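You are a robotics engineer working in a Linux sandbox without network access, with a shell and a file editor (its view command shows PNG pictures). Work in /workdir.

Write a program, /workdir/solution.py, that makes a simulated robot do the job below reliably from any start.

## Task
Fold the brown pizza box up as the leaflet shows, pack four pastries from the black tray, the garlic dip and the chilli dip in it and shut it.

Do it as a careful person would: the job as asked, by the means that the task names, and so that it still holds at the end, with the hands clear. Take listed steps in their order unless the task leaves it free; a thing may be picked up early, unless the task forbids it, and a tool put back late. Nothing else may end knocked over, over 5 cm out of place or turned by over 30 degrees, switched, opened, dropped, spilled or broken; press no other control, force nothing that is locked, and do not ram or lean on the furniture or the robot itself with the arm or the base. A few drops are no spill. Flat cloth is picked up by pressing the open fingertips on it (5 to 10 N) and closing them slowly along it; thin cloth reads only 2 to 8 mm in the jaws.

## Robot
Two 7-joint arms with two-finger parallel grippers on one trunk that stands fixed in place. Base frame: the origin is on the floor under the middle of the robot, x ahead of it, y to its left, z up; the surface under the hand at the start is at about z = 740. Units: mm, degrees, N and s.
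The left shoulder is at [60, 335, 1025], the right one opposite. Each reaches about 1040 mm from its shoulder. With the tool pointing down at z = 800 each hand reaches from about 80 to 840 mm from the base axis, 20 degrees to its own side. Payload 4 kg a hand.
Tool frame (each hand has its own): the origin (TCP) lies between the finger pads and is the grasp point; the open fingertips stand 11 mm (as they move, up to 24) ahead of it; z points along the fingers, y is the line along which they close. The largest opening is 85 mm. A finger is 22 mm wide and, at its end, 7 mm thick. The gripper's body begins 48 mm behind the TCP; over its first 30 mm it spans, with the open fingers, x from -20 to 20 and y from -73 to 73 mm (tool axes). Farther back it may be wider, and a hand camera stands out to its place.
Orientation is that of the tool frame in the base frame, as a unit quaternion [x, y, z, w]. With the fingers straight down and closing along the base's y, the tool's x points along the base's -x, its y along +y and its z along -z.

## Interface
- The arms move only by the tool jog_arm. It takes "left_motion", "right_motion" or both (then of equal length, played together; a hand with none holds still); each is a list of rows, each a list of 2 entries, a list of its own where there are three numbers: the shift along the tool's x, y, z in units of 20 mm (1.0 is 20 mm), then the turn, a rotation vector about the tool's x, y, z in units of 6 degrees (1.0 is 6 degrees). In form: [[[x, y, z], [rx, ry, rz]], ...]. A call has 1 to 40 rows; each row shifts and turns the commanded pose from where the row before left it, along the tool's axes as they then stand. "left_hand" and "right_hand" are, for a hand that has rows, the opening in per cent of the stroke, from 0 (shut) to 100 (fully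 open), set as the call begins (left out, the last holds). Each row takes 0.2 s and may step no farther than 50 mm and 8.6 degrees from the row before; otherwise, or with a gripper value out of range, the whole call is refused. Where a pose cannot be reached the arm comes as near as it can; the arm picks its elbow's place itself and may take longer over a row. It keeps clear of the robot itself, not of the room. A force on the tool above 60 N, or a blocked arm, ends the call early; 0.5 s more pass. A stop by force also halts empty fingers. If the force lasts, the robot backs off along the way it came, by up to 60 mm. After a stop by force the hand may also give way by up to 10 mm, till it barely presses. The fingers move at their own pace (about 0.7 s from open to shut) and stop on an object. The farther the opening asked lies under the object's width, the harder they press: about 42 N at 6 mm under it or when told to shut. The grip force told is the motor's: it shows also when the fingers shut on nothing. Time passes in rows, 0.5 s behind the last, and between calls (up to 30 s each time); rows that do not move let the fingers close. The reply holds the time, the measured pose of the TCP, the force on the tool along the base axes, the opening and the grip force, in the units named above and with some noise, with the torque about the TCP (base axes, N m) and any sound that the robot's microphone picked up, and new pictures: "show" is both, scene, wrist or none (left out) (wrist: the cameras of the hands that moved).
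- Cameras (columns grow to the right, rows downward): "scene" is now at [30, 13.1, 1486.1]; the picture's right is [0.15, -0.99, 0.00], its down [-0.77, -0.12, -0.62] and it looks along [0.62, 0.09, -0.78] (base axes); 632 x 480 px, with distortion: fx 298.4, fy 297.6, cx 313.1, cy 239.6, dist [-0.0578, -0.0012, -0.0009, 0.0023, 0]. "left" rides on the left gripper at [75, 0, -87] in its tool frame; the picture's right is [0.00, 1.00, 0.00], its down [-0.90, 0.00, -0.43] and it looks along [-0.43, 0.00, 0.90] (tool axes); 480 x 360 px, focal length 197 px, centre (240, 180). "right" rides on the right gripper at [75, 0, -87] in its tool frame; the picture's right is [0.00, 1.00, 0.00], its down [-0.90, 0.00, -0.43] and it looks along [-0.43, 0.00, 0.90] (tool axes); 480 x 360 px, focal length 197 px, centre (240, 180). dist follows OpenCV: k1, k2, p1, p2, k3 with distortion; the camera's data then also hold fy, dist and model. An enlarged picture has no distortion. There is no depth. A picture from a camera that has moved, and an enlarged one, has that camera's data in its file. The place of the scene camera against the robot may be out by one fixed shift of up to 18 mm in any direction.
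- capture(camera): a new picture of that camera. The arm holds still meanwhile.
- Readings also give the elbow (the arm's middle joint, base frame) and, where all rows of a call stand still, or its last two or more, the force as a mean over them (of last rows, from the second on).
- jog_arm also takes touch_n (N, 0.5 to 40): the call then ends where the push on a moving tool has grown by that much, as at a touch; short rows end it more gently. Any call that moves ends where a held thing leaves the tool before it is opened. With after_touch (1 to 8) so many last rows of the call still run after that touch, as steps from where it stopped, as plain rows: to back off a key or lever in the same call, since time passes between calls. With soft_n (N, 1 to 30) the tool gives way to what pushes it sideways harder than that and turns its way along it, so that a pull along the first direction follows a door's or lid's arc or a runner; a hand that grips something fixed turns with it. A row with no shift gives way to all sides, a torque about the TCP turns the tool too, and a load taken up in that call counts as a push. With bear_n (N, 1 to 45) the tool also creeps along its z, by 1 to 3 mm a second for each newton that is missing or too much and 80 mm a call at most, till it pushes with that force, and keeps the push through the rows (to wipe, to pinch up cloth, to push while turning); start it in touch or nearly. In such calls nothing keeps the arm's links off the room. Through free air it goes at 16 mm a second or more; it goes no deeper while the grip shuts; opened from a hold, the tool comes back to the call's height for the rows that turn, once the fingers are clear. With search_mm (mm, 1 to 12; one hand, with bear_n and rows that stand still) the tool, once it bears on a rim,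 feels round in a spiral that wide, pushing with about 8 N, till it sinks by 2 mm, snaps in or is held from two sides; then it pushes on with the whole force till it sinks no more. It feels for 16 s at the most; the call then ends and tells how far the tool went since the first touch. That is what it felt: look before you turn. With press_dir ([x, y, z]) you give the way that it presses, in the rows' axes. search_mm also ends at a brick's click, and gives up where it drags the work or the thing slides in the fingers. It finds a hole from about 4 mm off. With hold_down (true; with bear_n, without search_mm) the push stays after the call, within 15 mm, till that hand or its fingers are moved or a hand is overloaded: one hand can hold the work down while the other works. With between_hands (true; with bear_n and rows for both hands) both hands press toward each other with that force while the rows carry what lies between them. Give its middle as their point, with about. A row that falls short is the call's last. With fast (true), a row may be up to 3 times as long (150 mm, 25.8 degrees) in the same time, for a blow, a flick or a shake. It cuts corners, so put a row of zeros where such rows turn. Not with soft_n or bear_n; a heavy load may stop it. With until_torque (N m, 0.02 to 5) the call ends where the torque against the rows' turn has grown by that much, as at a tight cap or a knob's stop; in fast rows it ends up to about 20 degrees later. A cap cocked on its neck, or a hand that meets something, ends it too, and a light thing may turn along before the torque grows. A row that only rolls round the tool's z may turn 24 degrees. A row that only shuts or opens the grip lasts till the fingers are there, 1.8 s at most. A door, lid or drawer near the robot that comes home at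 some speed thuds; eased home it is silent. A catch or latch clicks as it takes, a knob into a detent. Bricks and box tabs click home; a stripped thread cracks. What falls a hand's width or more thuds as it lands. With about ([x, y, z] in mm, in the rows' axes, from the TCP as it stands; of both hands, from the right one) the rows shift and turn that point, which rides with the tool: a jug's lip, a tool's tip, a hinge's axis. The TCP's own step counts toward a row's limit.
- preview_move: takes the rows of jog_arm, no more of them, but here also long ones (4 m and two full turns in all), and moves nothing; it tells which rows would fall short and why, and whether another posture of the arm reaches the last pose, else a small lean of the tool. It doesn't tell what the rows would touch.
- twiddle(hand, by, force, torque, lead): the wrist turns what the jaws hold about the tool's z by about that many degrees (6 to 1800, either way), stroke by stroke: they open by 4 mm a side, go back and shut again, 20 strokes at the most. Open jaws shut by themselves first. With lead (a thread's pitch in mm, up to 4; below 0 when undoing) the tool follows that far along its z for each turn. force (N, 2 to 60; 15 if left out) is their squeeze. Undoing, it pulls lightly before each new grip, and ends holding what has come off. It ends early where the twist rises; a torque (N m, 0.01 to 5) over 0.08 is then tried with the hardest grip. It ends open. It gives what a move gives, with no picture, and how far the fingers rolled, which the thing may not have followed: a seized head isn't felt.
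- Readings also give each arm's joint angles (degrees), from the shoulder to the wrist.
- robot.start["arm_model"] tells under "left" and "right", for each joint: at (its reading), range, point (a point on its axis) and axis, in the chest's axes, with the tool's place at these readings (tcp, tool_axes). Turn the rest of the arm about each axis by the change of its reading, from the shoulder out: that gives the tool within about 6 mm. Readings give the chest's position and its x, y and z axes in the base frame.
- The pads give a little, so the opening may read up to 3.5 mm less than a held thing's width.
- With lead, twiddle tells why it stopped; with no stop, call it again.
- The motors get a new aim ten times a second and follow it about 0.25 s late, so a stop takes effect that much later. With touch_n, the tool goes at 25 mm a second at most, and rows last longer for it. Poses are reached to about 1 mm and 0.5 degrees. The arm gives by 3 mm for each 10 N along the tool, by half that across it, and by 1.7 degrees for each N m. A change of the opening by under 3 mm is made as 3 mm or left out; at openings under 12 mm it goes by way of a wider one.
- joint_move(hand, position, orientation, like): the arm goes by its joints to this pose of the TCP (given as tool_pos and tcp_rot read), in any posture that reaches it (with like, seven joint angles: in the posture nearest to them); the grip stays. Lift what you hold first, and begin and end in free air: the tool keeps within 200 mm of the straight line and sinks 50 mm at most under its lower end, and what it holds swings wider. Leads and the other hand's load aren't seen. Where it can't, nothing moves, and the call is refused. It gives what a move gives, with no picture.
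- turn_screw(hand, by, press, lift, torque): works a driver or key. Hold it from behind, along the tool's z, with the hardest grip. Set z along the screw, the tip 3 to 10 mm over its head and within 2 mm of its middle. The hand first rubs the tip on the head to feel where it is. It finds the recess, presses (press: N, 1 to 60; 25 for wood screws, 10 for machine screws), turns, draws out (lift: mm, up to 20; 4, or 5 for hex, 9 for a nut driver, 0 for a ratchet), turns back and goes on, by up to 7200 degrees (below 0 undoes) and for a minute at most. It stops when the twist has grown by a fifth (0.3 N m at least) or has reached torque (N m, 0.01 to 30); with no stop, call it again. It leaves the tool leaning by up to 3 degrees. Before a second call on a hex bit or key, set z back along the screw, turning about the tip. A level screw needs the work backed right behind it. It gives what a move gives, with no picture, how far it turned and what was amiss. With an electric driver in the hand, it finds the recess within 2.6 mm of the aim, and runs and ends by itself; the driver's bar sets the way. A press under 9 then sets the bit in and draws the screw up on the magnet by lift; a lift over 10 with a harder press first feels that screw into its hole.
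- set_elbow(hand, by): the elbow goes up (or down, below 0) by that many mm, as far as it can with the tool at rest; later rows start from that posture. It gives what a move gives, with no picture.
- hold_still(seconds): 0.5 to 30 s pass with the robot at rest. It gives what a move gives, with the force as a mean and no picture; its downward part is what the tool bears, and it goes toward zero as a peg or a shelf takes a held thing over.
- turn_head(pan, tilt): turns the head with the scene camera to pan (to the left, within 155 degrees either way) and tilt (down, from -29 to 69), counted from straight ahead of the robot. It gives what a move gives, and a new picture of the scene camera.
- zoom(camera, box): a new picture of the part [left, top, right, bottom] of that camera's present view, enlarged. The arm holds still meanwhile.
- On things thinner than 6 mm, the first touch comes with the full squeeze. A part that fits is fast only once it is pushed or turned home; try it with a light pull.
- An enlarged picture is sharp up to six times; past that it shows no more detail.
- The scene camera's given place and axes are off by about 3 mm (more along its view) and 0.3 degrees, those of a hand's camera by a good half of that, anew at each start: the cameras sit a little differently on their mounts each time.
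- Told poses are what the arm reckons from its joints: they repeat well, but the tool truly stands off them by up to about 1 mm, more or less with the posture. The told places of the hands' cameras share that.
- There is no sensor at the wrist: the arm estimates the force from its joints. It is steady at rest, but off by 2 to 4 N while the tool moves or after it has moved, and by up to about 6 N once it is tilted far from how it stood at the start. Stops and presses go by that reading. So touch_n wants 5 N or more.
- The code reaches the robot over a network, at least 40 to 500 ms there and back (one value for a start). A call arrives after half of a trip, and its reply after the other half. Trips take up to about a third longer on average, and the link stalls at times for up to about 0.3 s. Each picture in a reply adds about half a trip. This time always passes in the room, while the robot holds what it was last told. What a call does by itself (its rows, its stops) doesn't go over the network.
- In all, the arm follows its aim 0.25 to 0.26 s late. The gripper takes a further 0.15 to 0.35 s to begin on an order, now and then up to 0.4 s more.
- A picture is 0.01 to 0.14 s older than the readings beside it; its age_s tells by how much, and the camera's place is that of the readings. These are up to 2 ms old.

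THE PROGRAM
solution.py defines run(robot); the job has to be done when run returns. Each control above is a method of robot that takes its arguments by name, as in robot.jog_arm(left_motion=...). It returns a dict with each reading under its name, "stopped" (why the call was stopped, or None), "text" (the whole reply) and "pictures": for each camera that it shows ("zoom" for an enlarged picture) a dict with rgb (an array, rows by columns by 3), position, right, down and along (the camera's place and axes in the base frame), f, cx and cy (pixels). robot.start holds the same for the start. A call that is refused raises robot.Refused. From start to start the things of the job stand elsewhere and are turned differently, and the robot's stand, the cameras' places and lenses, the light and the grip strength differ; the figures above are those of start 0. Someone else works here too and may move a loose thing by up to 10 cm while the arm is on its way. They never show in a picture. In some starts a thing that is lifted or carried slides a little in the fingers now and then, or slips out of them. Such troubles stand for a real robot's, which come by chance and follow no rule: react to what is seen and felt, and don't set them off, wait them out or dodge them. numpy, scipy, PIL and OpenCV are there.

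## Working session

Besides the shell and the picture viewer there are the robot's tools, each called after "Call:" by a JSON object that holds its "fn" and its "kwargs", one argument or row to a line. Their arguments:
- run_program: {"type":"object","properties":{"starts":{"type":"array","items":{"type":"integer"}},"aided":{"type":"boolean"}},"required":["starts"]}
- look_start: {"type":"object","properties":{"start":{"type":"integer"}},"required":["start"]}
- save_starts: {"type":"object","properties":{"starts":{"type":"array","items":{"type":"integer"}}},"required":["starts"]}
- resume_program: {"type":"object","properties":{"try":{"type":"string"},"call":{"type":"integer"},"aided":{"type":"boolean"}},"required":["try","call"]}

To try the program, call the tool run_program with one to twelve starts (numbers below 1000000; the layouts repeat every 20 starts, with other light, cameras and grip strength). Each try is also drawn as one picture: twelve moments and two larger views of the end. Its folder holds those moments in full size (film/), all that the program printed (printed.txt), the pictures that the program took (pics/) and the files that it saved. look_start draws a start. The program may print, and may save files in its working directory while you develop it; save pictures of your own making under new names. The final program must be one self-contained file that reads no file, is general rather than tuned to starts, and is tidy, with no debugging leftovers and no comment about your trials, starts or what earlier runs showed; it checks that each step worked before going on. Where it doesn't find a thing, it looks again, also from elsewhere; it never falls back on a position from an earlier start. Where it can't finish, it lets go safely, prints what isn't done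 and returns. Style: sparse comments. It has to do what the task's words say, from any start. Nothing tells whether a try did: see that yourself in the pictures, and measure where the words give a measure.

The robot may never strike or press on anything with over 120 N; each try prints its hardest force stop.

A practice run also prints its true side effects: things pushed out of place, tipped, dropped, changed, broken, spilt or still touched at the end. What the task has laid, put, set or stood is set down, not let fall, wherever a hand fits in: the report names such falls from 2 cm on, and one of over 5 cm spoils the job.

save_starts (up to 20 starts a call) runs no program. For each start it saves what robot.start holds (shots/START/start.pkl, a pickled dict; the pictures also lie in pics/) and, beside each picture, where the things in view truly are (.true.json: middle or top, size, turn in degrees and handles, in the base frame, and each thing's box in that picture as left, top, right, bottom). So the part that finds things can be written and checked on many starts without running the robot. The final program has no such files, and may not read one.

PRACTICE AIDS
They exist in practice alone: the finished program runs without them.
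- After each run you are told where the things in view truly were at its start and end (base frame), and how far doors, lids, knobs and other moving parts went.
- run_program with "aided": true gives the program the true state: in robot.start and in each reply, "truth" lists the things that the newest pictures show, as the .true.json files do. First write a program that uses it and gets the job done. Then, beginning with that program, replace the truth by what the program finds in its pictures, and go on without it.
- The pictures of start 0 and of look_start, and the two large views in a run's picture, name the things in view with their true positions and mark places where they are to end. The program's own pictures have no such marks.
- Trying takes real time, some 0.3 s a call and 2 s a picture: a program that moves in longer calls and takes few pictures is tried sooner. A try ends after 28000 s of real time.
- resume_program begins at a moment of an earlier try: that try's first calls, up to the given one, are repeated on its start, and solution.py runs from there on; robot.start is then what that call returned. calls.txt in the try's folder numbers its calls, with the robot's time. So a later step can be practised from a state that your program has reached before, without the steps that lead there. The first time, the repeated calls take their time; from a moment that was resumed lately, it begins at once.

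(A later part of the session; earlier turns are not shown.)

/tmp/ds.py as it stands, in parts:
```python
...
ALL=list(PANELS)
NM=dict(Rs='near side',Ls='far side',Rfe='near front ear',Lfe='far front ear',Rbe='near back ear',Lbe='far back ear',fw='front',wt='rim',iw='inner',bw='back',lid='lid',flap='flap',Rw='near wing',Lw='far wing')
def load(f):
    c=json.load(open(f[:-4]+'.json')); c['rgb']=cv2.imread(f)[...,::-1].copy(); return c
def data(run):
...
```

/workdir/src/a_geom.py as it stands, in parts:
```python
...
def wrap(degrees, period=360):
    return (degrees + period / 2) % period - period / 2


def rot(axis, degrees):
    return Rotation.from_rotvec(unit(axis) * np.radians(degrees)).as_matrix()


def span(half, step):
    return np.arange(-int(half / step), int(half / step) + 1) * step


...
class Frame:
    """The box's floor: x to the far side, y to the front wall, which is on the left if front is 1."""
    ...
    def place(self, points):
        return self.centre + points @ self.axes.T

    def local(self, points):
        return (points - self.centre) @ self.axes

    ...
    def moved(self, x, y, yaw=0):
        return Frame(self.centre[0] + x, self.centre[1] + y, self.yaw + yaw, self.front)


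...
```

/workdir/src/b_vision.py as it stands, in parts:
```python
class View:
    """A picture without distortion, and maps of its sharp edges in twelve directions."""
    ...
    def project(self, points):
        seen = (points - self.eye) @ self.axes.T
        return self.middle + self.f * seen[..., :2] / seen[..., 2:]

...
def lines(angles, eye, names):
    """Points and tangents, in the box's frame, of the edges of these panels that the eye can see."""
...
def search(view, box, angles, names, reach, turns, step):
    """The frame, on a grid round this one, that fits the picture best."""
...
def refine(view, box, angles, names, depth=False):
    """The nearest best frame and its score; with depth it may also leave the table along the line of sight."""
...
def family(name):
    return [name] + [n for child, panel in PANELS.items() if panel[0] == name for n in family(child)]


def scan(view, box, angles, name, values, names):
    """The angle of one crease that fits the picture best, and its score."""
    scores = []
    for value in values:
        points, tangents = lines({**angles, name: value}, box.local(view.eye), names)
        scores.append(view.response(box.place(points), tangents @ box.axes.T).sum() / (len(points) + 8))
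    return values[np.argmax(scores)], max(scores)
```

```bash
cd /workdir && cat dev/stages.py
```

```text
CARD = 2.6
OPEN = (0, 0, ahead(85))
NAIL = (11, 0, 24.2)
def slide(b, h, B, G, spot=(0, -50)):
    a = B.pose((*spot, CARD), 0, at=OPEN); z = G.pose((*spot, CARD), 0, at=OPEN)
    b.move(h, shift(a, Z * 60), shift(a, Z * 6), grip=85)
    b.move(h, b.press(h, a, -9 * Z), step=3)
    b.move(h, b.press(h, z, -9 * Z + 3 * unit(z[:3] - a[:3])), step=8, turn=2)
    b.move(h, shift(z, Z * 5), step=4); b.rise(h, 60)

def hold(b, h, B, spot, az, lean=(0, 0), force=28, high=90, width=85):
    H = B.pose((*spot, CARD), az, *lean, at=(0, 0, ahead(width)))
    b.move(h, shift(H, Z * high), grip=width); b.move(h, shift(H, Z * 8))
    b.move(h, b.press(h, H, -force * Z), step=4)
    return H
def unhold(b, h, H, high=100):
    b.move(h, shift(H, Z * 4), step=5); b.move(h, shift(H, Z * high))

class Panel:
    def __init__(s, B, hinge, out, size, z=0): s.B = B; s.hinge = V(*hinge, CARD / 2 + z); s.out = V(*out, 0); s.size = size
    def along(s, a): return s.out * cos(a) + Z * sin(a)
    def inward(s, a): return s.B.vec(*s.along(a + 90))
    def finger(s, a, az, lean, depth=14):
        R = orient(az, *lean); up = -R[:, 2]
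        slope = np.degrees(np.arctan2(up[2], up @ s.out)); face = max(a, slope)
        def half(n): return 11 * abs(R[:, 0] @ n) + 7 * abs(R[:, 1] @ n)
        n = s.along(face + 90); edge = s.hinge + s.size * s.along(a) - CARD / 2 * s.along(a + 90) - half(n) * n
        depth = min(depth, (edge[2] - half(Z) - 3) / max(sin(face), .01)) if a < 90 else depth
        return s.B.pose(edge - depth * s.along(face), az, *lean)
def push_over(b, h, panel, az, lean, a0, a1, torque, wait, back=60):
    way = [b.press(h, panel.finger(a, az, lean), np.interp(a, (a0, 130, a1), torque) * panel.inward(a)) for a in np.linspace(a0, a1, 16)]
    b.move(h, *way, step=10); b.wait(wait); b.st(h, 'over'); LOG('over')
    b.move(h, *[panel.finger(a, az, lean) for a in np.linspace(a1 - 10, back, 7)], step=14)
    b.rise(h, 80)

def far_side(b, B, edge):
    B = Frame(*B.c[:2], B.yaw, 1 if B.c[1] < 40 else -1)
    F, K = HANDS[::B.m]
    A = B.pose((edge - B.c[0] - 45, 20, CARD), 0, 15, 12, at=NAIL)
    b.move(F, shift(A, Z * 70), grip=0)
    side = Panel(B, (101.5, -30), (1, 0), 51)
    k = within(K, lambda k: shift(side.finger(35, 180, (26, -k)), B.vec(30, 0))); lean = (26, -k); print('lean', lean)
    U = side.finger(35, 180, lean, 22); out = shift(U, B.vec(22, 0))
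    b.swing(K, shift(out, Z * 90))
    b.move(F, shift(A, Z * 6))
    b.move(F, shift(A, -Z * 11), step=2); LOG('tipped')
    b.move(K, out, grip=0); b.move(K, U, step=6)
    b.move(F, shift(A, Z * 8), step=3); b.rise(F, 70)
    LOG('resting')
    H = B.pose((35, 0, CARD), -180, -6, 0, at=OPEN)
    b.move(F, shift(H, Z * 90), shift(H, Z * 34), grip=85)
    b.go({F: [b.press(F, H, -30 * Z)], K: [b.press(K, side.finger(35, 180, lean, 18), 7 * side.inward(50))]}, step=4)
    LOG('broken')
    push_over(b, K, side, 180, lean, 40, 156, (6, 6, 24), 8, 75)
    unhold(b, F, H)

def near_side(b, B, G):
    F, K = HANDS[::B.m]
    def pinch(B, tilt=0, lean=0, dz=0):
        hinge = V(-101.5 + 203 * cos(tilt), 40, 203 * sin(tilt) + dz)
        return B.pose(hinge + 22 * V(sin(lean), 0, cos(lean)), 90, lean, 18)
    b.move(K, G.pose((-60, -200, 160), 180, 0, -10), grip=85)
    P = shift(pinch(B), B.vec(3, 0))
    b.move(F, shift(P, Z * 80), grip=50); b.move(F, P); b.grip(F, 0); b.st(F, 'pinched')
    b.move(F, pinch(B, dz=2), pinch(G, dz=2), pinch(G), step=12, turn=3)
    B = LOG('carried')
    H = hold(b, K, G, (-122, -35), 180, (0, -2), 25)
    arc = [pinch(G, t, -t * .35) for t in np.linspace(0, 46, 9)]
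    b.move(F, *arc[1:], step=14); b.st(F, 'lifted'); b.st(K, 'holding')
    b.wait(8); LOG('lifted')
    unhold(b, K, H, 60); b.move(K, shift(H, G.vec(-10, -40, 110)))
    b.move(F, *arc[-2::-1], step=14)
    b.grip(F, 50); b.rise(F, 80)
    B = LOG('down')
    H = hold(b, F, B, (15, 25), 0, (3, 2))
    side = Panel(B, (-101.5, -45), (-1, 0), 51); lean = (-12, -15)
    P = shift(side.finger(20, 180, lean), B.vec(-12, 0))
    b.move(K, shift(P, Z * 70), P, grip=0)
    push_over(b, K, side, 180, lean, 20, 152, (1, 5, 24), 8, 75)
    unhold(b, F, H)

def ear(b, h, B, sx, sy, az, lean, reach=150):
    R = orient(az, *lean)
    def finger(a):
        d = V(-sx * sin(a), sy * cos(a), 0); t = V(-sx * cos(a), -sy * sin(a), 0)
        half = 11 * abs(R[:, 0] @ t) + 8 * abs(R[:, 1] @ t)
        return B.pose(V(sx * 104, sy * 79, 22) + 35 * d - (half + 1.3) * t, az, *lean)
    P = finger(-58)
    b.move(h, shift(P, Z * 65), P, grip=0)
    b.move(h, *[finger(a) for a in np.linspace(-45, reach, 15)], step=12)
    b.wait(4)
    b.move(h, *[finger(a) for a in np.linspace(reach - 15, 50, 6)], step=14); b.rise(h, 65)
def ears(b, B):
    F, K = HANDS[::B.m]
    b.move(F, B.pose((0, 130, 110), 0, 0, 8))
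    H = hold(b, K, B, (0, -150), 90, (0, -8), 20)
    for sx in (1, -1): ear(b, F, B, sx, 1, 0, (0, 3), 124)
    unhold(b, K, H)
    H = hold(b, F, B, (0, 130), 90, (0, 8), 20)
    for sx in (1, -1): ear(b, K, B, sx, -1, 0, (0, -3))
    unhold(b, F, H)

def front(b, B):
    F, K = HANDS[::B.m]
    chain = Panel(B, (-40, 81.5), (0, 1), 107); lean = (0, 48)
    U = chain.finger(13, -90, lean, 22); out = shift(U, B.vec(0, 25, 4))
    b.move(F, shift(out, Z * 90), grip=0)
    P = B.pose((-102, 10, 24), -90, 0, -12)
    b.move(K, shift(P, Z * 80), grip=55); b.move(K, P); b.grip(K, 0)
    b.move(K, shift(P, B.vec(5, 0, 50)), step=12); LOG('lifted')
    b.move(F, out); b.move(F, U, step=8)
    b.move(K, shift(P, B.vec(2, 0, 12)), step=8); b.grip(K, 45); b.rise(K, 70)
    B = LOG('resting')
    H = hold(b, K, B, (0, -25), -90, (0, -10), 30)
    B = LOG('held'); chain = Panel(B, (-40, 81.5), (0, 1), 107)
    b.move(F, *[b.press(F, chain.finger(a, np.interp(a, (30, 80), (-90, 0)), (0, np.interp(a, (15, 88), (48, 12)))), 3 * chain.inward(a)) for a in np.linspace(15, 88, 10)], step=12)
    LOG('up'); b.st(F)
    w = 38
    def jaws(y, z, lean=0): return B.pose((0, y, z), 0, 0, lean, at=(0, w / 2 + 3.5, ahead(w)))
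    b.move(F, jaws(108, 95, 8)); b.grip(F, w); b.move(F, jaws(88, 95, 8), step=8)
    near = lambda tag: (LOG(tag, B.pt(0, 50, 20), 170), b.st(F))
    for y, z, lean, f in ((70, 93, 6, (-5, -2)), (54, 83, 3, (-4, -4)), (45, 68, 0, (-1, -6)), (43, 54, 0, (0, -8)), (43, 38, 0, (3, -7)), (43, 14, 0, (5, -4))):
        b.move(F, b.press(F, jaws(y, z, lean), B.vec(0, *f)), step=6); near(f'roll {z}')
    unhold(b, K, H)
    b.grip(F, 0, 6); near('squeezed'); print(b.last['text'][-200:])
    b.grip(F, 30); b.rise(F, 80); near('free')

def press_top(b, B):
    F = HANDS[::B.m][0]
    for x in (-50, 50):
        P = B.pose((x, 78, 53), 90, 0, 0)
        b.move(F, shift(P, Z * 25), shift(P, Z * 5), grip=0); b.move(F, b.press(F, P, -22 * Z), step=3); b.st(F, 'top'); LOG('top', B.pt(0, 50, 20), 170)
        b.move(F, shift(P, Z * 25), step=8)
    b.rise(F, 50)

def lid_flaps(b, B, G):
    F, K = HANDS[::B.m]
    def pinch(B, roll=0, pitch=0, dz=0):
        axis = V(102.8 * np.sign(roll), 0, 0); p = axis + rot(Y, roll) @ (V(0, 78, 16) - axis)
        p = V(0, 83, dz) + rot(X, -pitch) @ (p - V(0, 83, 0))
        return B.pose(p, 0, roll * .6, pitch)
    P = pinch(B)
    b.move(F, shift(P, Z * 70), grip=40); b.move(F, P); b.grip(F, 0); b.st(F, 'pinched')
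    b.move(F, pinch(B, dz=1), pinch(G, dz=1), pinch(G), step=12, turn=3)
    B = LOG('carried')
    for sx in (1, -1):
        H = hold(b, K, G, (sx * 119, -232), 0 if sx > 0 else 180, (0, -4), 22, width=45)
        arc = [pinch(G, sx * t) for t in np.linspace(0, 48, 7)]
        b.move(F, *arc[1:], step=12); b.wait(5); LOG('rolled')
        unhold(b, K, H, 50); b.move(K, shift(H, G.vec(sx * 20, -30, 130)))
        b.move(F, *arc[-2::-1], step=12)
    B = LOG('wings')
    flap = Panel(B, (0, -286), (0, -1), 42); lean = (0, -42)
    U = flap.finger(32, 90, lean, 20); out = shift(U, B.vec(0, -22, 3))
    b.move(K, shift(out, Z * 130), grip=0)
    b.move(F, pinch(G, pitch=7), step=5, turn=2); LOG('tilted')
    b.move(K, out); b.move(K, U, step=8)
    b.move(F, pinch(G, pitch=3), step=5, turn=2); b.grip(F, 40); b.rise(F, 90)
    H = hold(b, F, B, (0, -190), 90, (0, 10), 34, high=100)
    B = LOG('held')
    push_over(b, K, Panel(B, (0, -286), (0, -1), 42), 90, lean, 35, 168, (7, 9, 10), 8, 70)
    for sx in (1, -1):
        wing = Panel(B, (sx * 97, -238), (sx, 0), 42); lean = (sx * 12, -20); az = 90 + sx * 90
        P = shift(wing.finger(20, az, lean), B.vec(sx * 12, 0))
        b.move(K, shift(P, Z * 80), P)
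        push_over(b, K, wing, az, lean, 20, 156, (1, 8, 9), 8, 60)
    unhold(b, F, H)

def back_wall(b, B):
    F, K = HANDS[::B.m]
    b.move(K, B.pose((0, -330, 140), 90, 0, -42))
    def pinch(B, pitch=0):
        p = V(0, 83, 0) + rot(X, -pitch) @ (V(0, 78, 16) - V(0, 83, 0))
        return B.pose(p, 0, 0, pitch)
    P = pinch(B)
    b.move(F, shift(P, Z * 90), grip=40); b.move(F, P); b.grip(F, 0); b.st(F, 'pinched')
    chain = Panel(B, (0, -81.5), (0, -1), 204); lean = (0, -42)
    U = chain.finger(8, 90, lean, 22); out = shift(U, B.vec(0, -25, 3))
    b.move(F, pinch(B, 8), step=5, turn=2)
    b.move(K, out); b.move(K, U, step=8)
    b.move(F, b.press(F, pinch(B), -5 * Z), step=5, turn=2)
    lid = Panel(B, (0, -81.5), (0, -1), 153, 51)
    way = [chain.finger(a, np.interp(a, (30, 80), (90, 0)), (0, np.interp(a, (10, 90), (-42, -35))), 20) for a in np.linspace(10, 90, 14)]
    way += [lid.finger(a, 0, (0, -35), 25) for a in np.linspace(96, 122, 5)]
    b.move(K, *way, step=14); b.wait(6); LOG('raised')
    b.move(K, *way[:4:-1], step=20); b.move(K, shift(way[5], B.vec(0, -40, 60)))
    b.grip(F, 40); b.rise(F, 70)

def shut(b, B):
    F, K = HANDS[::B.m]; c = B.pt(0, 0, 50)
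    def jaws(y, z, lean): return B.pose((0, y, z), 0, 0, -lean, at=(0, -42.5, ahead(85)))
    def early(a):
        r = np.interp(a, (0, 30, 63), (75, 70, 60)); off = np.interp(a, (0, 42), (6, 1.3))
        return jaws(-81.5 + r * sin(a) - off * cos(a), 52.3 + r * cos(a) + off * sin(a), 48)
    def late(a):
        lean = 90 - a + np.degrees(np.arcsin((1.3 + 34.3 * sin(a) - 2 * cos(a)) / 85))
        return jaws(-83.5 + 85 * cos(lean), 18 + 85 * sin(lean), lean)
    def nail(y, z, lean): return B.pose((0, y, z), 90, 0, lean, at=(-11, 0, 24.2))
    S = nail(84, 35, 30)
    b.move(F, shift(S, B.vec(0, 25, 80)), grip=0); b.move(F, shift(S, B.vec(0, 15, 0))); b.move(F, S, step=6)
    b.move(K, shift(early(0), B.vec(0, -110, 0)), grip=85)
    b.move(K, *[early(a) for a in np.linspace(0, 56, 8)], late(63), late(67), step=12); LOG('lid 67', c, 170); b.st(K); b.st(F)
    b.move(F, nail(112, 45, 30), nail(118, 105, 25), step=12); LOG('F out', c, 170)
    b.move(F, nail(95, 105, 18), nail(75, 92, 18), nail(58, 84, 18), step=6); LOG('flap', c, 170); b.st(K); b.st(F)
    b.go({F: [nail(59, 73, 18), nail(61, 62, 18)], K: [late(74), late(82)]}, step=4, turn=2); LOG('tuck', c, 170); b.st(K); b.st(F)
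    b.move(K, late(86), step=4, turn=2); LOG('tuck2', c, 170); b.st(K); b.st(F)
    b.move(F, nail(85, 66, 18), step=5); b.move(F, nail(120, 130, 18)); LOG('F away', c, 170)
    b.move(K, late(90), b.press(K, late(91), -14 * Z), step=3, turn=2); LOG('pressed', c, 170); b.st(K)
    b.move(K, shift(late(90), B.vec(0, -6, 6)), step=4); b.move(K, shift(late(90), B.vec(0, -20, 30)), step=6); LOG('up', c, 170); b.rise(K, 120); b.wait(5); LOG('end', c, 170)
```

```bash
cd /workdir && cat /tmp/t1.py /tmp/ds.py dev/m.py mont.py; ls runs; ls runs/030_start11 runs/030_start11/pics | head -60; nproc; free -g
```

```text
import pickle,glob,time
exec(open('/workdir/src/a_geom.py').read()+open('/workdir/src/b_vision.py').read())
np.set_printoptions(precision=1,suppress=True)
ALL=list(PANELS)
def draw(v,B,A,lift=0):
    im=cv2.resize(v.rgb,None,fx=1.5,fy=1.5); p,t=lines(A,B.local(v.eye),ALL)
    for q in v.project(B.place(p)+lift*Z): cv2.circle(im,tuple(((q+.5)*1.5).astype(int)),1,(0,0,255),-1)
    return im
for f in sorted(glob.glob('/workdir/runs/032*/survey.pkl')):
    D=pickle.load(open(f,'rb')); T={t['name']:t for t in D['scene']['truth']}; t=T['brown pizza box']
    print(f,t['centre'],t['yaw'])
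    v=View(D['zoom']); t0=time.time(); v.edges(0); t1=time.time()
    res=[]
    for fr in (1,-1):
        B=search(v,Frame(480,30,0,fr),{},ALL,150,span(45,2.5),5); B=search(v,B,{},ALL,8,span(3,.75),2)
        res.append(refine(v,B,{},ALL,True))
    B,s,l=max(res,key=lambda r:r[1]); print('scene',B.centre,round(B.yaw,2),B.front,'lift',round(l,1),[round(r[1],2) for r in res],round(t1-t0,2),round(time.time()-t1,2))
    for k in ('left0','left180','right0','right180'):
        w=View(D[k]); C=search(w,B,{},ALL,30,span(1.5,.75),2); C,s,l=refine(w,C,{},ALL); print('  ',k,C.centre,round(C.yaw,2),round(s,2))
cv2.imwrite('/tmp/a.png',draw(v,B,{},res[0][2])[...,::-1])
import pickle,glob,time,json,re,ast
exec(open('/workdir/src/a_geom.py').read()+open('/workdir/src/b_vision.py').read())
np.set_printoptions(precision=1,suppress=True)
ALL=list(PANELS)
NM=dict(Rs='near side',Ls='far side',Rfe='near front ear',Lfe='far front ear',Rbe='near back ear',Lbe='far back ear',fw='front',wt='rim',iw='inner',bw='back',lid='lid',flap='flap',Rw='near wing',Lw='far wing')
def load(f):
    c=json.load(open(f[:-4]+'.json')); c['rgb']=cv2.imread(f)[...,::-1].copy(); return c
def data(run):
    d=glob.glob(f'/workdir/runs/{run}*')[0]
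    zs=sorted(glob.glob(d+'/pics/*_zoom.png')); L=[l for l in open(d+'/printed.txt') if l.startswith('   T ')]
    out=[]
    for z,l in zip(zs[-len(L):],L):
        m=re.match(r'   T (.*?) ?(\(.*\)|None) ?(.*)',l.strip('\n'))
        out.append((z,m[1],ast.literal_eval(m[2]),{NM[k]:float(v) for k,v in re.findall(r'(\w+)=(\S+)',m[3])}))
    return out
import pickle
def main(robot):
    b = Bot(robot); D = {}
    def keep(k, r, cam): D[k] = dict(r['pictures'][cam], truth=r.get('truth'))
    order = sorted(HANDS, key=lambda h: -SIGN[h] * b.cmd[h][1])
    for h in order: b.swing(h, V(330, 520 * SIGN[h], 1080, 0, 0, 0))
    r = robot.turn_head(pan=0, tilt=55); keep('scene', r, 'scene'); CAM.append(r['pictures']['scene'])
    T = truth(r); t = T['']; m = 1 if abs(t['yaw']) > 90 else -1
    B = Frame(*t['centre'][:2], wrap(t['yaw'] + 180 * (m > 0)), m); c = B.pt(0, -70)
    keep('zoom', zoom_at(robot, c, 330), 'zoom')
    keep('zl', zoom_at(robot, V(520, 400, 740), 330), 'zoom'); keep('zr', zoom_at(robot, V(520, -430, 740), 330), 'zoom')
    for az in (0, 180):
        b.go({h: [V(min(c[0], 560), c[1] + 130 * SIGN[h], 1050, -az * SIGN[h], 0, 0)] for h in HANDS}, grip={h: 85 for h in HANDS}, step=48, turn=8.4)
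        for h in HANDS:
            mid = 240 + (-65 if (h == 'left') == (az == 180) else 65)
            keep(f'{h}{az}', robot.zoom(camera=h, box=[mid - 160, 0, mid + 160, 240]), 'zoom')
    pickle.dump(D, open('survey.pkl', 'wb'))
    print('T', b.last['t'])
import sys,glob
from PIL import Image, ImageDraw
# mont.py run cols scale names...
run=sorted(glob.glob(f'/workdir/runs/{sys.argv[1]}*'))[-1]; cols=int(sys.argv[2]); w=int(sys.argv[3])
fs=[]
for n in sys.argv[4:]:
    if n.startswith('last'):
        fs+=[f for f in sorted(glob.glob(f'{run}/pics/*.png'))][-int(n[4:]):]
    else: fs+=sorted(glob.glob(f'{run}/{n}*.png' if '/' in n else f'{run}/pics/{n}*.png'))
h=w*3//4; rows=(len(fs)+cols-1)//cols
W=Image.new('RGB',(w*cols,h*rows))
for j,f in enumerate(fs):
    im=Image.open(f).convert('RGB').resize((w,h),Image.LANCZOS); ImageDraw.Draw(im).text((3,3),f.split('/')[-1],fill=(0,255,255))
    W.paste(im,(w*(j%cols),h*(j//cols)))
W.save('/tmp/a.png'); print(len(fs))
002_start1
003_start1
004_start1
005_start1
006_start1
007_start1
008_start1
009_start11
010_start11
011_start11
012_start11
013_start11
014_start11
015_start11
016_start11
017_start11
018_start11
019_start11
020_start11
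021_start11
022_start11
023_start11
024_start11
025_start11
026_start11
027_start11
028_start11
029_start11
030_start11
031_start11
032_start0
032_start18
032_start4
032_start9
runs/030_start11:
calls.txt
film
film.png
pics
printed.txt
solution.py

runs/030_start11/pics:
252_zoom.json
252_zoom.png
253_scene.json
253_scene.png
254_zoom.json
254_zoom.png
257_zoom.json
257_zoom.png
264_zoom.json
264_zoom.png
270_zoom.json
270_zoom.png
276_zoom.json
276_zoom.png
288_zoom.json
288_zoom.png
293_zoom.json
293_zoom.png
300_zoom.json
300_zoom.png
302_zoom.json
302_zoom.png
304_zoom.json
304_zoom.png
306_zoom.json
306_zoom.png
308_zoom.json
308_zoom.png
311_zoom.json
311_zoom.png
313_zoom.json
313_zoom.png
317_zoom.json
317_zoom.png
320_zoom.json
320_zoom.png
2
               total        used        free      shared  buff/cache   available
Mem:               3           0           3           0           0           3
Swap:              0           0           0
```

View /workdir/start0/pics/000_scene.png

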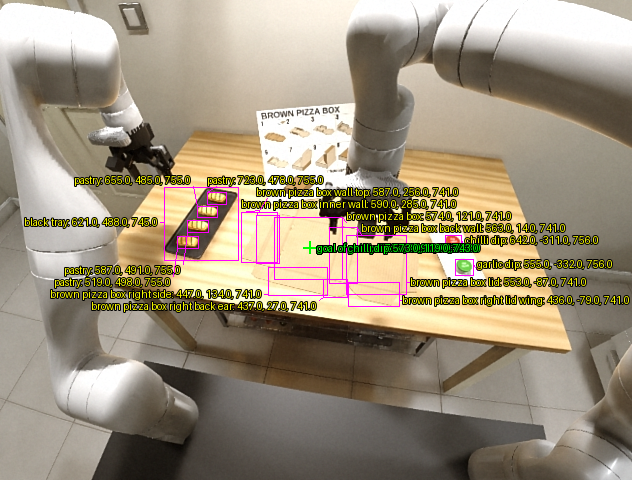

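```bash
cd /workdir && cat > /tmp/t2.py <<'E'
exec(open('/tmp/ds.py').read())
for run in ('020','022','023','024','027','030'):
    for z,tag,p,A in data(run):
        print(run,z[-12:-9],tag,p,' '.join(f'{k}={A[v]:.0f}' for k,v in NM.items() if v in A))
E
python3 /tmp/t2.py | cut -c1-210; cat runs/024_start11/solution.py | tail -25; cat runs/023_start11/solution.py | tail -25
```

```text
020 033 start ([446.0, -35.0, 742.0], -179.0, 0) Rs=0 Ls=0 Rbe=0 Lbe=0 fw=0 wt=0 bw=-0 lid=0
020 039 tipped ([443.0, -35.0, 756.0], -179.0, 18) Rs=0 Ls=0 Rfe=0 Rbe=0 Lbe=0 fw=0 wt=0 bw=-0
020 045 resting ([444.0, -35.0, 750.0], -179.0, 10) Rs=0 Ls=0 Rfe=0 Lfe=0 Lbe=0 fw=0 wt=0 bw=-0
020 049 broken ([438.0, -35.0, 741.0], -179.0, 0) Rs=0 Ls=28 Lfe=0 Lbe=0 fw=0 wt=0 iw=-0 bw=0
020 054 over ([437.0, -35.0, 741.0], -179.0, 0) Rs=0 Ls=149 Lfe=-36 Lbe=-30 fw=0 wt=-0 iw=-0 bw=0
020 060 done ([438.0, -35.0, 742.0], -179.0, 0) Rs=0 Ls=88 Lfe=-18 Lbe=-14 fw=0 wt=-0 iw=-0 bw=-0
020 069 carried ([562.0, -37.0, 742.0], -180.0, 0) Ls=90 Lfe=-18 Lbe=-14 fw=0 wt=0 iw=0 bw=-0 Rw=0
020 076 lifted ([530.0, -35.0, 814.0], -180.0, 46) Rs=45 Ls=61 Rfe=0 Lfe=-18 Rbe=0 Lbe=-14 fw=0 bw=15
020 085 down ([562.0, -34.0, 742.0], 180.0, 0) Rs=24 Ls=88 Lfe=-18 Rbe=-0 Lbe=-14 fw=0 bw=-0 Rw=1
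020 094 over ([564.0, -35.0, 741.0], -180.0, 0) Rs=157 Ls=88 Rfe=-67 Lfe=-18 Rbe=-63 fw=0 wt=-0 bw=0
020 099 done ([564.0, -35.0, 742.0], -180.0, 0) Rs=93 Ls=88 Rfe=-37 Lfe=-18 Rbe=-35 fw=0 wt=-0 bw=0
020 108 ear ([561.0, -38.0, 742.0], -179.0, 0) Ls=77 Lfe=148 Rbe=-35 Lbe=-14 fw=-0 wt=1 bw=-0 lid=0
020 115 ear ([561.0, -38.0, 742.0], -179.0, 0) Rs=90 Rfe=137 Lbe=-14 fw=-0 wt=1 iw=1 bw=0 lid=0
020 127 ear ([562.0, -35.0, 742.0], -179.0, 0) Ls=81 Rfe=79 Lfe=86 Lbe=150 fw=-0 wt=-0 iw=0 bw=-0
020 134 ear ([562.0, -35.0, 742.0], -179.0, 0) Rs=87 Rfe=79 Lfe=86 Rbe=147 fw=-0 wt=-0 iw=0 bw=-0
020 139 done ([562.0, -35.0, 742.0], -179.0, 0) Rs=86 Rfe=79 Lfe=86 Rbe=85 fw=-0 wt=-0 iw=0 bw=-0
022 102 start ([564.0, -35.0, 742.0], -180.0, 0) Rs=93 Ls=88 Rfe=-37 Lfe=-18 Rbe=-35 fw=0 wt=-0 bw=0
022 138 done ([562.0, -36.0, 742.0], -179.0, 0) Rs=85 Rfe=68 Lfe=74 Rbe=87 fw=-0 wt=-0 iw=0 bw=-0
022 145 lifted ([564.0, -36.0, 771.0], -179.0, 12) Rs=78 Rfe=68 Rbe=87 fw=-0 wt=-0 iw=0 bw=-0
022 151 resting ([564.0, -37.0, 748.0], -179.0, 3) Rs=87 Rfe=68 Lfe=74 Rbe=87 fw=3 wt=2 iw=2
022 155 held ([564.0, -37.0, 741.0], -179.0, 0) Rs=87 Ls=82 Rbe=87 Lbe=85 fw=9 wt=4 iw=4 bw=0
022 157 up ([564.0, -38.0, 741.0], -179.0, 0) Rs=77 Rfe=88 Rbe=87 Lbe=85 fw=84 wt=7 iw=6 bw=0
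022 162 roll 93 ([564.0, -38.0, 741.0], -179.0, 0) Rs=77 Ls=78 Rbe=87 Lbe=85 fw=92 wt=11 iw=10 bw=0
022 165 roll 83 ([564.0, -38.0, 741.0], -179.0, 0) Rfe=105 Lfe=106 Rbe=87 Lbe=85 fw=94 wt=26 iw=14 bw=0
022 167 roll 68 ([564.0, -38.0, 741.0], -179.0, 0) Rfe=105 Lfe=106 Rbe=87 Lbe=85 fw=93 wt=48 iw=13 bw=0
022 169 roll 54 ([564.0, -38.0, 741.0], -179.0, 0) Rfe=104 Lfe=104 Rbe=87 Lbe=85 fw=92 wt=64 iw=15 bw=0
022 171 roll 38 ([564.0, -38.0, 741.0], -179.0, 0) Rfe=90 Lfe=93 Rbe=87 Lbe=85 fw=90 wt=98 iw=15 bw=0
022 173 roll 14 ([564.0, -38.0, 741.0], -179.0, 0) Rfe=90 Lfe=90 Rbe=87 Lbe=85 fw=90 wt=98 iw=44 bw=0
022 177 squeezed ([563.0, -41.0, 742.0], -179.0, 0) Rs=90 Ls=90 Rfe=90 Lfe=90 Lbe=85 fw=89 wt=89 iw=74
022 181 free ([562.0, -31.0, 802.0], -179.0, 12) Rfe=90 Lfe=90 Rbe=87 Lbe=85 fw=88 wt=84 iw=65 bw=1
023 180 start ([563.0, -41.0, 741.0], -179.0, 0) Rs=90 Ls=90 Rfe=90 Rbe=87 Lbe=85 fw=89 wt=88 iw=75
023 183 lower ([563.0, -36.0, 741.0], -179.0, 0) Rs=90 Ls=90 Rfe=90 Rbe=87 Lbe=85 fw=88 wt=91 iw=64
023 185 squeezed ([563.0, -42.0, 742.0], -179.0, 0) Rs=90 Ls=90 Rfe=90 Rbe=87 Lbe=85 fw=89 wt=76 iw=95
023 188 squeezed ([563.0, -47.0, 742.0], -179.0, 0) Rs=90 Ls=90 Rfe=90 Rbe=87 Lbe=85 fw=90 wt=71 iw=109
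023 191 free ([563.0, -46.0, 742.0], -179.0, 0) Rs=90 Ls=90 Rfe=90 Rbe=87 Lbe=85 fw=90 wt=78 iw=101
024 195 start ([563.0, -46.0, 742.0], -179.0, 0) Rs=90 Ls=90 Rbe=87 Lbe=85 fw=90 wt=78 iw=101 bw=-0
024 199 top ([563.0, -46.0, 742.0], -179.0, 0) Rs=90 Ls=90 Rfe=90 Rbe=87 fw=90 wt=88 iw=91 lid=0
024 203 top ([563.0, -45.0, 742.0], -179.0, 0) Rs=90 Ls=90 Rfe=90 Lbe=85 fw=90 wt=88 iw=91 lid=0
024 207 pressed ([563.0, -45.0, 742.0], -179.0, 0) Ls=90 Lbe=85 fw=89 wt=88 iw=91 lid=0 flap=0 Lw=0
024 212 carried ([541.0, 23.0, 742.0], -180.0, 0) Rs=90 Ls=90 Rbe=87 Lbe=85 fw=90 wt=88 iw=92 flap=0
024 219 rolled ([570.0, 26.0, 809.0], 179.0, 30) Rs=90 Ls=90 fw=89 wt=86 iw=93 lid=9 flap=0 Lw=29
024 231 rolled ([508.0, 29.0, 809.0], -179.0, 29) Rs=90 Ls=90 fw=89 wt=85 iw=94 lid=11 flap=0 Rw=28
024 238 wings ([541.0, 29.0, 742.0], -179.0, 0) Rs=90 Ls=90 Rbe=87 Lbe=85 fw=90 wt=87 iw=94 Rw=13
024 241 tilted ([542.0, 30.0, 750.0], -179.0, 6) Rs=90 Ls=90 Rbe=87 Lbe=85 fw=90 wt=87 iw=94 flap=0
024 250 held ([542.0, 33.0, 742.0], -180.0, 0) Rbe=87 Lbe=85 bw=-0 lid=0 flap=25 Rw=13 Lw=14
024 254 over ([542.0, 33.0, 742.0], -180.0, 0) Ls=90 Rbe=87 Lbe=85 bw=-0 lid=0 flap=172 Rw=13 Lw=14
024 261 over ([542.0, 33.0, 742.0], -180.0, 0) Ls=90 Rbe=87 Lbe=85 bw=-0 lid=0 flap=103 Rw=13 Lw=152
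024 268 over ([546.0, 35.0, 742.0], -179.0, 0) Rs=90 Rbe=87 Lbe=85 bw=-0 lid=0 flap=103 Rw=155 Lw=90
024 273 done ([544.0, 34.0, 742.0], -179.0, 0) Ls=90 Rbe=87 Lbe=85 bw=-0 lid=0 flap=103 Rw=92 Lw=90
027 277 start ([544.0, 34.0, 742.0], -179.0, 0) Rs=90 Ls=90 Rbe=87 Lbe=85 wt=86 bw=-0 lid=0 flap=103 Rw=92 Lw=90
027 289 raised ([545.0, 33.0, 742.0], -179.0, 0) Rs=90 Ls=90 Rfe=90 fw=90 wt=87 iw=94 lid=31 flap=103 Rw=92 Lw=90
027 294 up ([545.0, 33.0, 741.0], -179.0, 0) Rs=90 Ls=90 Rfe=90 fw=90 wt=86 iw=93 lid=14 flap=103 Rw=92 Lw=90
027 299 stop ([545.0, 34.0, 743.0], -179.0, 1) Rs=90 Rfe=90 fw=90 wt=86 iw=93 bw=72 lid=25 flap=103 Rw=92 Lw=90
027 302 lid 110 ([545.0, 35.0, 742.0], -179.0, 1) Rfe=90 Rbe=89 fw=90 wt=86 iw=93 bw=84 lid=26 flap=103 Rw=92 Lw=90
027 304 lid 130 ([545.0, 35.0, 741.0], -179.0, 0) Rfe=90 Rbe=90 fw=90 wt=86 iw=93 bw=90 lid=37 flap=103 Rw=92 Lw=90
027 306 lid 150 ([545.0, 35.0, 741.0], -179.0, 0) Rfe=90 Rbe=90 fw=90 wt=86 iw=93 bw=90 lid=57 flap=103 Rw=92 Lw=90
027 308 lid 162 ([545.0, 35.0, 741.0], -179.0, 0) Rfe=90 Rbe=90 fw=90 wt=86 iw=93 bw=90 lid=69 flap=103 Rw=92 Lw=90
027 310 lid 170 ([545.0, 35.0, 741.0], -179.0, 0) Rfe=90 Rbe=90 fw=90 wt=86 iw=93 bw=90 lid=77 flap=103 Rw=92 Lw=90
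027 312 lid 178 ([545.0, 35.0, 741.0], -179.0, 0) Rfe=90 Rbe=90 fw=90 wt=86 iw=93 bw=90 lid=85 flap=102 Rw=92 Lw=90
027 314 pressed ([543.0, 34.0, 741.0], -179.0, 0) Rfe=90 Rbe=90 Lbe=90 fw=90 wt=86 iw=93 bw=90 lid=92 flap=102 Rw=92
027 316 up ([543.0, 35.0, 741.0], -179.0, 0) Rfe=90 Rbe=90 fw=90 wt=86 iw=93 bw=88 lid=76 flap=102 Rw=92 Lw=90
027 319 end ([543.0, 35.0, 741.0], -179.0, 0) Rs=90 Ls=90 Rfe=90 fw=90 wt=86 iw=93 lid=57 flap=102 Rw=92 Lw=90
030 254 start ([542.0, 33.0, 742.0], -180.0, 0) Rbe=87 Lbe=85 bw=-0 lid=0 flap=25 Rw=13 Lw=14
030 257 over ([542.0, 33.0, 742.0], -180.0, 0) Ls=90 Rbe=87 Lbe=85 bw=-0 lid=0 flap=108 Rw=13 Lw=14
030 264 over ([542.0, 33.0, 742.0], -180.0, 0) Ls=90 Rbe=87 Lbe=85 bw=-0 lid=0 flap=57 Rw=13 Lw=151
030 270 over ([544.0, 34.0, 742.0], -179.0, 0) Rs=90 Rbe=87 Lbe=85 bw=-0 lid=0 flap=57 Rw=148 Lw=90
030 276 wings ([538.0, 40.0, 742.0], -180.0, 0) Rs=90 Rbe=87 Lbe=85 bw=-0 lid=0 flap=57 Rw=88 Lw=90
030 288 raised ([539.0, 41.0, 742.0], -180.0, 0) Rs=90 fw=90 wt=87 iw=94 lid=28 flap=50 Rw=88 Lw=90
030 293 up ([538.0, 38.0, 741.0], -180.0, 0) Rs=90 Ls=90 fw=90 wt=87 iw=93 lid=12 flap=50 Rw=88
030 300 lid 67 ([542.0, 38.0, 741.0], -178.0, 0) Rfe=90 Rbe=90 fw=90 wt=86 iw=93 bw=90 lid=65 flap=50
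030 302 F out ([541.0, 39.0, 741.0], -178.0, 0) Rbe=90 Lbe=90 fw=90 wt=86 bw=90 lid=64 flap=50 Rw=88
030 304 flap ([541.0, 37.0, 741.0], -178.0, 0) Rbe=89 Lbe=89 fw=90 wt=86 iw=93 bw=86 lid=71 flap=106
030 306 tuck ([542.0, 38.0, 741.0], -178.0, 0) Rbe=90 Lbe=90 fw=90 wt=86 iw=93 bw=90 lid=77 flap=118
030 308 tuck2 ([542.0, 38.0, 741.0], -178.0, 0) Rbe=90 Lbe=90 fw=90 wt=86 iw=93 bw=90 lid=78 flap=120
030 311 F away ([541.0, 45.0, 741.0], -178.0, 0) Rs=90 Rbe=90 Lbe=90 wt=86 bw=90 lid=84 Rw=88 Lw=90
030 313 pressed ([541.0, 48.0, 741.0], -178.0, 0) Rs=90 Rbe=90 Lbe=90 wt=86 bw=89 lid=94 Rw=88 Lw=90
030 317 up ([539.0, 46.0, 741.0], -178.0, 0) Rbe=90 Lbe=90 fw=89 wt=86 bw=88 lid=95 Rw=88 Lw=90
030 320 end ([539.0, 46.0, 741.0], -178.0, 0) Rfe=90 Rbe=90 fw=89 wt=86 iw=93 bw=88 lid=95 flap=85
        unhold(b, K, H, 50); b.move(K, shift(H, G.vec(sx * 20, -30, 130)))
        b.move(F, *arc[-2::-1], step=12)
    B = LOG('wings')
    flap = Panel(B, (0, -286), (0, -1), 42); lean = (0, -42)
    U = flap.finger(32, 90, lean, 20); out = shift(U, B.vec(0, -22, 3))
    b.move(K, shift(out, Z * 130), grip=0)
    b.move(F, pinch(G, pitch=7), step=5, turn=2); LOG('tilted')
    b.move(K, out); b.move(K, U, step=8)
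    b.move(F, pinch(G, pitch=3), step=5, turn=2); b.grip(F, 40); b.rise(F, 90)
    H = hold(b, F, B, (0, -190), 90, (0, 10), 34, high=100)
    B = LOG('held')
    push_over(b, K, Panel(B, (0, -286), (0, -1), 42), 90, lean, 35, 168, (7, 9, 10), 8, 70)
    for sx in (1, -1):
        wing = Panel(B, (sx * 97, -238), (sx, 0), 42); lean = (sx * 12, -20); az = 90 + sx * 90
        P = shift(wing.finger(20, az, lean), B.vec(sx * 12, 0))
        b.move(K, shift(P, Z * 80), P)
        push_over(b, K, wing, az, lean, 20, 156, (1, 8, 9), 8, 60)
    unhold(b, F, H)
def main(robot):
    b = Bot(robot); F, K = HANDS
    B = LOG('start')
    b.move(K, B.pose((0, -230, 150), 0, 0, 0))
    press_top(b, B); B = LOG('pressed'); print('T', b.last['t'])
    lid_flaps(b, B, Frame(540, B.c[1] + 70, 0, 1))
    LOG('done'); print('T', b.last['t'])
    b.move(F, out); b.move(F, U, step=8)
    b.move(K, shift(P, B.vec(2, 0, 12)), step=8); b.grip(K, 45); b.rise(K, 70)
    B = LOG('resting')
    H = hold(b, K, B, (0, -25), -90, (0, -10), 30)
    B = LOG('held'); chain = Panel(B, (-40, 81.5), (0, 1), 107)
    b.move(F, *[b.press(F, chain.finger(a, np.interp(a, (30, 80), (-90, 0)), (0, np.interp(a, (15, 88), (48, 12)))), 3 * chain.inward(a)) for a in np.linspace(15, 88, 10)], step=12)
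    LOG('up'); b.st(F)
    w = 38
    def jaws(y, z, lean=0): return B.pose((0, y, z), 0, 0, lean, at=(0, w / 2 + 3.5, ahead(w)))
    b.move(F, jaws(108, 95, 8)); b.grip(F, w); b.move(F, jaws(88, 95, 8), step=8)
    near = lambda tag: (LOG(tag, B.pt(0, 50, 20), 170), b.st(F))
    for y, z, lean, f in ((70, 93, 6, (-5, -2)), (54, 83, 3, (-4, -4)), (45, 68, 0, (-1, -6)), (43, 54, 0, (0, -8)), (43, 38, 0, (3, -7)), (43, 14, 0, (5, -4))):
        b.move(F, b.press(F, jaws(y, z, lean), B.vec(0, *f)), step=6); near(f'roll {z}')
    unhold(b, K, H)
    b.grip(F, 0, 6); near('squeezed'); print(b.last['text'][-200:])
    b.grip(F, 30); b.rise(F, 80); near('free')
def main(robot):
    b = Bot(robot); F, K = HANDS
    B = LOG('start'); near = lambda tag: (LOG(tag, B.pt(0, 50, 20), 170), b.st(F), print(b.last['left_finger_force'], b.last['left_tool_pos']))
    b.grip(F, 30); b.move(F, shift(b.cmd[F], -Z * 6), step=2); near('lower')
    for i in range(3):
        b.grip(F, 0, 6); near('squeezed')
        if b.width(F) < 14: break
        b.grip(F, b.width(F) + 4)
    b.grip(F, 45); b.rise(F, 80); near('free')
```

```bash
cd /workdir && cat > /tmp/t3.py <<'E'
exec(open('/tmp/ds.py').read())
def fr(p): return Frame(p[0][0],p[0][1],wrap(p[1]+180),1)
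def draw(v,B,A):
    im=cv2.resize(v.rgb,None,fx=1.2,fy=1.2); p,t=lines(A,B.local(v.eye),ALL)
    for q in v.project(B.place(p)): cv2.circle(im,tuple(((q+.5)*1.2).astype(int)),1,(0,0,255),-1)
    return im
z,tag,p,A=data('020')[0]
v=View(load(z)); T=fr(p)
B=search(v,T,{},ALL,30,span(3,.75),2); B,s,l=refine(v,B,{},ALL,True); print(B.centre,B.yaw,s,l)
R=rot(Z,T.yaw-B.yaw); fix=(R,T.centre-R@(B.centre+l*Z)); print(fix[1])
ims=[]; cur={}
for run,ids in (('020','060 085 099 139'),('022','138 155'),('023','191'),('024','207 238 250 273'),('030','276 293 320')):
    for z,tag,p,A in data(run):
        if run in('020',) or z[-12:-9] in ids or 1: cur.update(A)
        if z[-12:-9] not in ids: continue
        if z[-12:-9]=='293': cur['back']=52
        v=View(load(z),fix); T=fr(p); t0=time.time()
        G=T.moved(7,-6,1.5)
        B=search(v,G,cur,ALL,20,span(4,1),2.5); B,s,l=refine(v,B,cur,ALL)
        print(run,z[-12:-9],tag,'err',(B.centre-T.centre)[:2],round(B.yaw-T.yaw,1),'s',round(s,2),round(time.time()-t0,2))
        out=[]
        for n in ALL[1:]:
            if abs(cur.get(n,0))<5: continue
            a,sc=scan(v,B,cur,n,np.arange(-60 if 'ear' in n else 0,140,2.),[n] if 'side' in n or n in('lid','back') else family(n))
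            out.append(f'{n}:{cur[n]:.0f}>{a:.0f}({sc:.1f})')
        print('     ',' '.join(out))
        ims.append(draw(v,B,cur))
H=[np.hstack([cv2.resize(ims[i],(760,570)) for i in r]) for r in ((2,4),(7,11),(12,13))]
cv2.imwrite('/tmp/a.png',np.vstack(H)[...,::-1])
E
python3 /tmp/t3.py
```

```text
[459.8 -34.9 740. ] 0.775 0.808698003534133 2.603102037272182
[-13.9  -1.9  -2.6]
020 060 done err [-0.2 -0.8] 0.4 s 0.74 0.47
      far side:88>96(0.5) far front ear:-18>-18(1.2) far back ear:-14>-14(0.9)
020 085 down err [1.5 0.5] 0.2 s 0.7 0.41
      far side:88>88(1.1) far front ear:-18>-18(1.1) far back ear:-14>-16(0.1) near side:24>22(0.8)
020 099 done err [0.  0.8] 0.7 s 0.57 0.46
      far side:88>36(0.8) far front ear:-18>-18(0.5) far back ear:-14>-16(0.5) near side:93>92(0.9) near front ear:-37>-38(0.8) near back ear:-35>-36(0.2)
020 139 done err [1.5 0. ] 0.1 s 0.57 0.46
      far side:81>80(1.1) far front ear:86>86(0.7) far back ear:150>86(0.4) near side:86>84(0.3) near front ear:79>78(0.6) near back ear:85>84(0.7)
022 138 done err [2. 0.] -0.0 s 0.43 0.44
      far side:88>82(1.1) far front ear:74>72(0.4) far back ear:150>84(0.5) near side:85>82(0.6) near front ear:68>68(0.4) near back ear:87>86(0.7)
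022 155 held err [0.5 0. ] 0.3 s 0.58 0.44
      front:9>10(0.7) far side:82>6(0.7) far front ear:74>74(0.9) far back ear:85>40(0.2) near side:87>86(0.3) near front ear:68>68(0.7) near back ear:87>86(0.4)
023 191 free err [0.5 0.5] 0.2 s 0.31 0.45
      front:90>90(0.6) rim:78>70(0.5) inner:101>58(0.5) far side:90>38(0.4) far front ear:90>86(0.3) far back ear:85>84(0.5) near side:90>90(0.4) near front ear:90>84(0.2) near back ear:87>86(0.6)
024 207 pressed err [ 0.2 -0.2] 0.4 s 0.87 0.43
      front:89>88(0.5) rim:88>94(1.1) inner:91>104(0.9) far side:90>90(1.0) far front ear:90>84(0.4) far back ear:85>84(0.7) near side:90>88(0.7) near front ear:90>92(0.3) near back ear:87>86(0.8)
024 238 wings err [0.  0.5] -0.1 s 0.42 0.44
      front:90>90(0.4) rim:87>98(0.4) inner:94>110(0.4) lid:11>94(0.1) far side:90>90(0.6) far wing:29>0(0.1) far front ear:90>98(0.2) far back ear:85>86(0.7) near side:90>-16(1.5) near wing:13>-14(0.4) near front ear:90>86(0.4) near back ear:87>86(0.5)
024 250 held err [-1.2 -0.5] 0.9 s 0.51 0.41
      front:90>88(0.7) rim:87>60(0.4) inner:94>22(0.3) flap:25>24(1.0) far side:90>36(0.2) far wing:14>128(0.2) far front ear:90>86(0.1) far back ear:85>86(0.7) near side:90>-16(1.7) near wing:13>14(0.8) near front ear:90>94(0.1) near back ear:87>88(0.3)
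024 273 done err [ 0.5 -0.5] -0.1 s 0.56 0.44
      front:90>98(0.9) rim:87>60(0.4) inner:94>94(0.4) flap:103>102(0.4) far side:90>90(0.8) far wing:90>130(0.7) far front ear:90>96(0.1) far back ear:85>86(0.6) near side:90>8(0.8) near wing:92>88(0.6) near front ear:90>94(0.3) near back ear:87>86(0.4)
030 276 wings err [ 0.5 -1. ] 0.9 s 0.59 0.45
      front:90>88(0.9) rim:87>60(0.5) inner:94>94(0.4) flap:57>56(0.9) far side:90>90(0.7) far wing:90>130(0.8) far front ear:90>98(0.1) far back ear:85>86(0.6) near side:90>-8(1.4) near wing:88>84(0.6) near front ear:90>94(0.1) near back ear:87>-2(0.3)
030 293 up err [0.  1.5] 0.9 s 0.27 0.44
      front:90>90(0.6) rim:87>100(0.8) inner:93>112(0.5) back:52>96(0.3) lid:12>0(0.0) flap:50>8(0.3) far side:90>90(0.7) far wing:90>10(0.3) far front ear:90>84(0.4) far back ear:85>86(0.5) near side:90>-6(1.3) near wing:88>-58(0.0) near front ear:90>86(0.3) near back ear:87>86(0.1)
030 320 end err [0.  0.5] 0.2 s 0.59 0.42
      front:89>138(0.4) rim:86>86(1.3) inner:93>98(1.4) back:88>88(0.4) lid:95>36(0.4) flap:85>122(1.4) far side:90>90(0.7) far wing:90>6(0.1) far front ear:90>84(0.3) far back ear:90>-28(0.2) near side:90>-36(0.1) near wing:88>120(0.3) near front ear:90>84(0.4) near back ear:90>120(0.3)
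```

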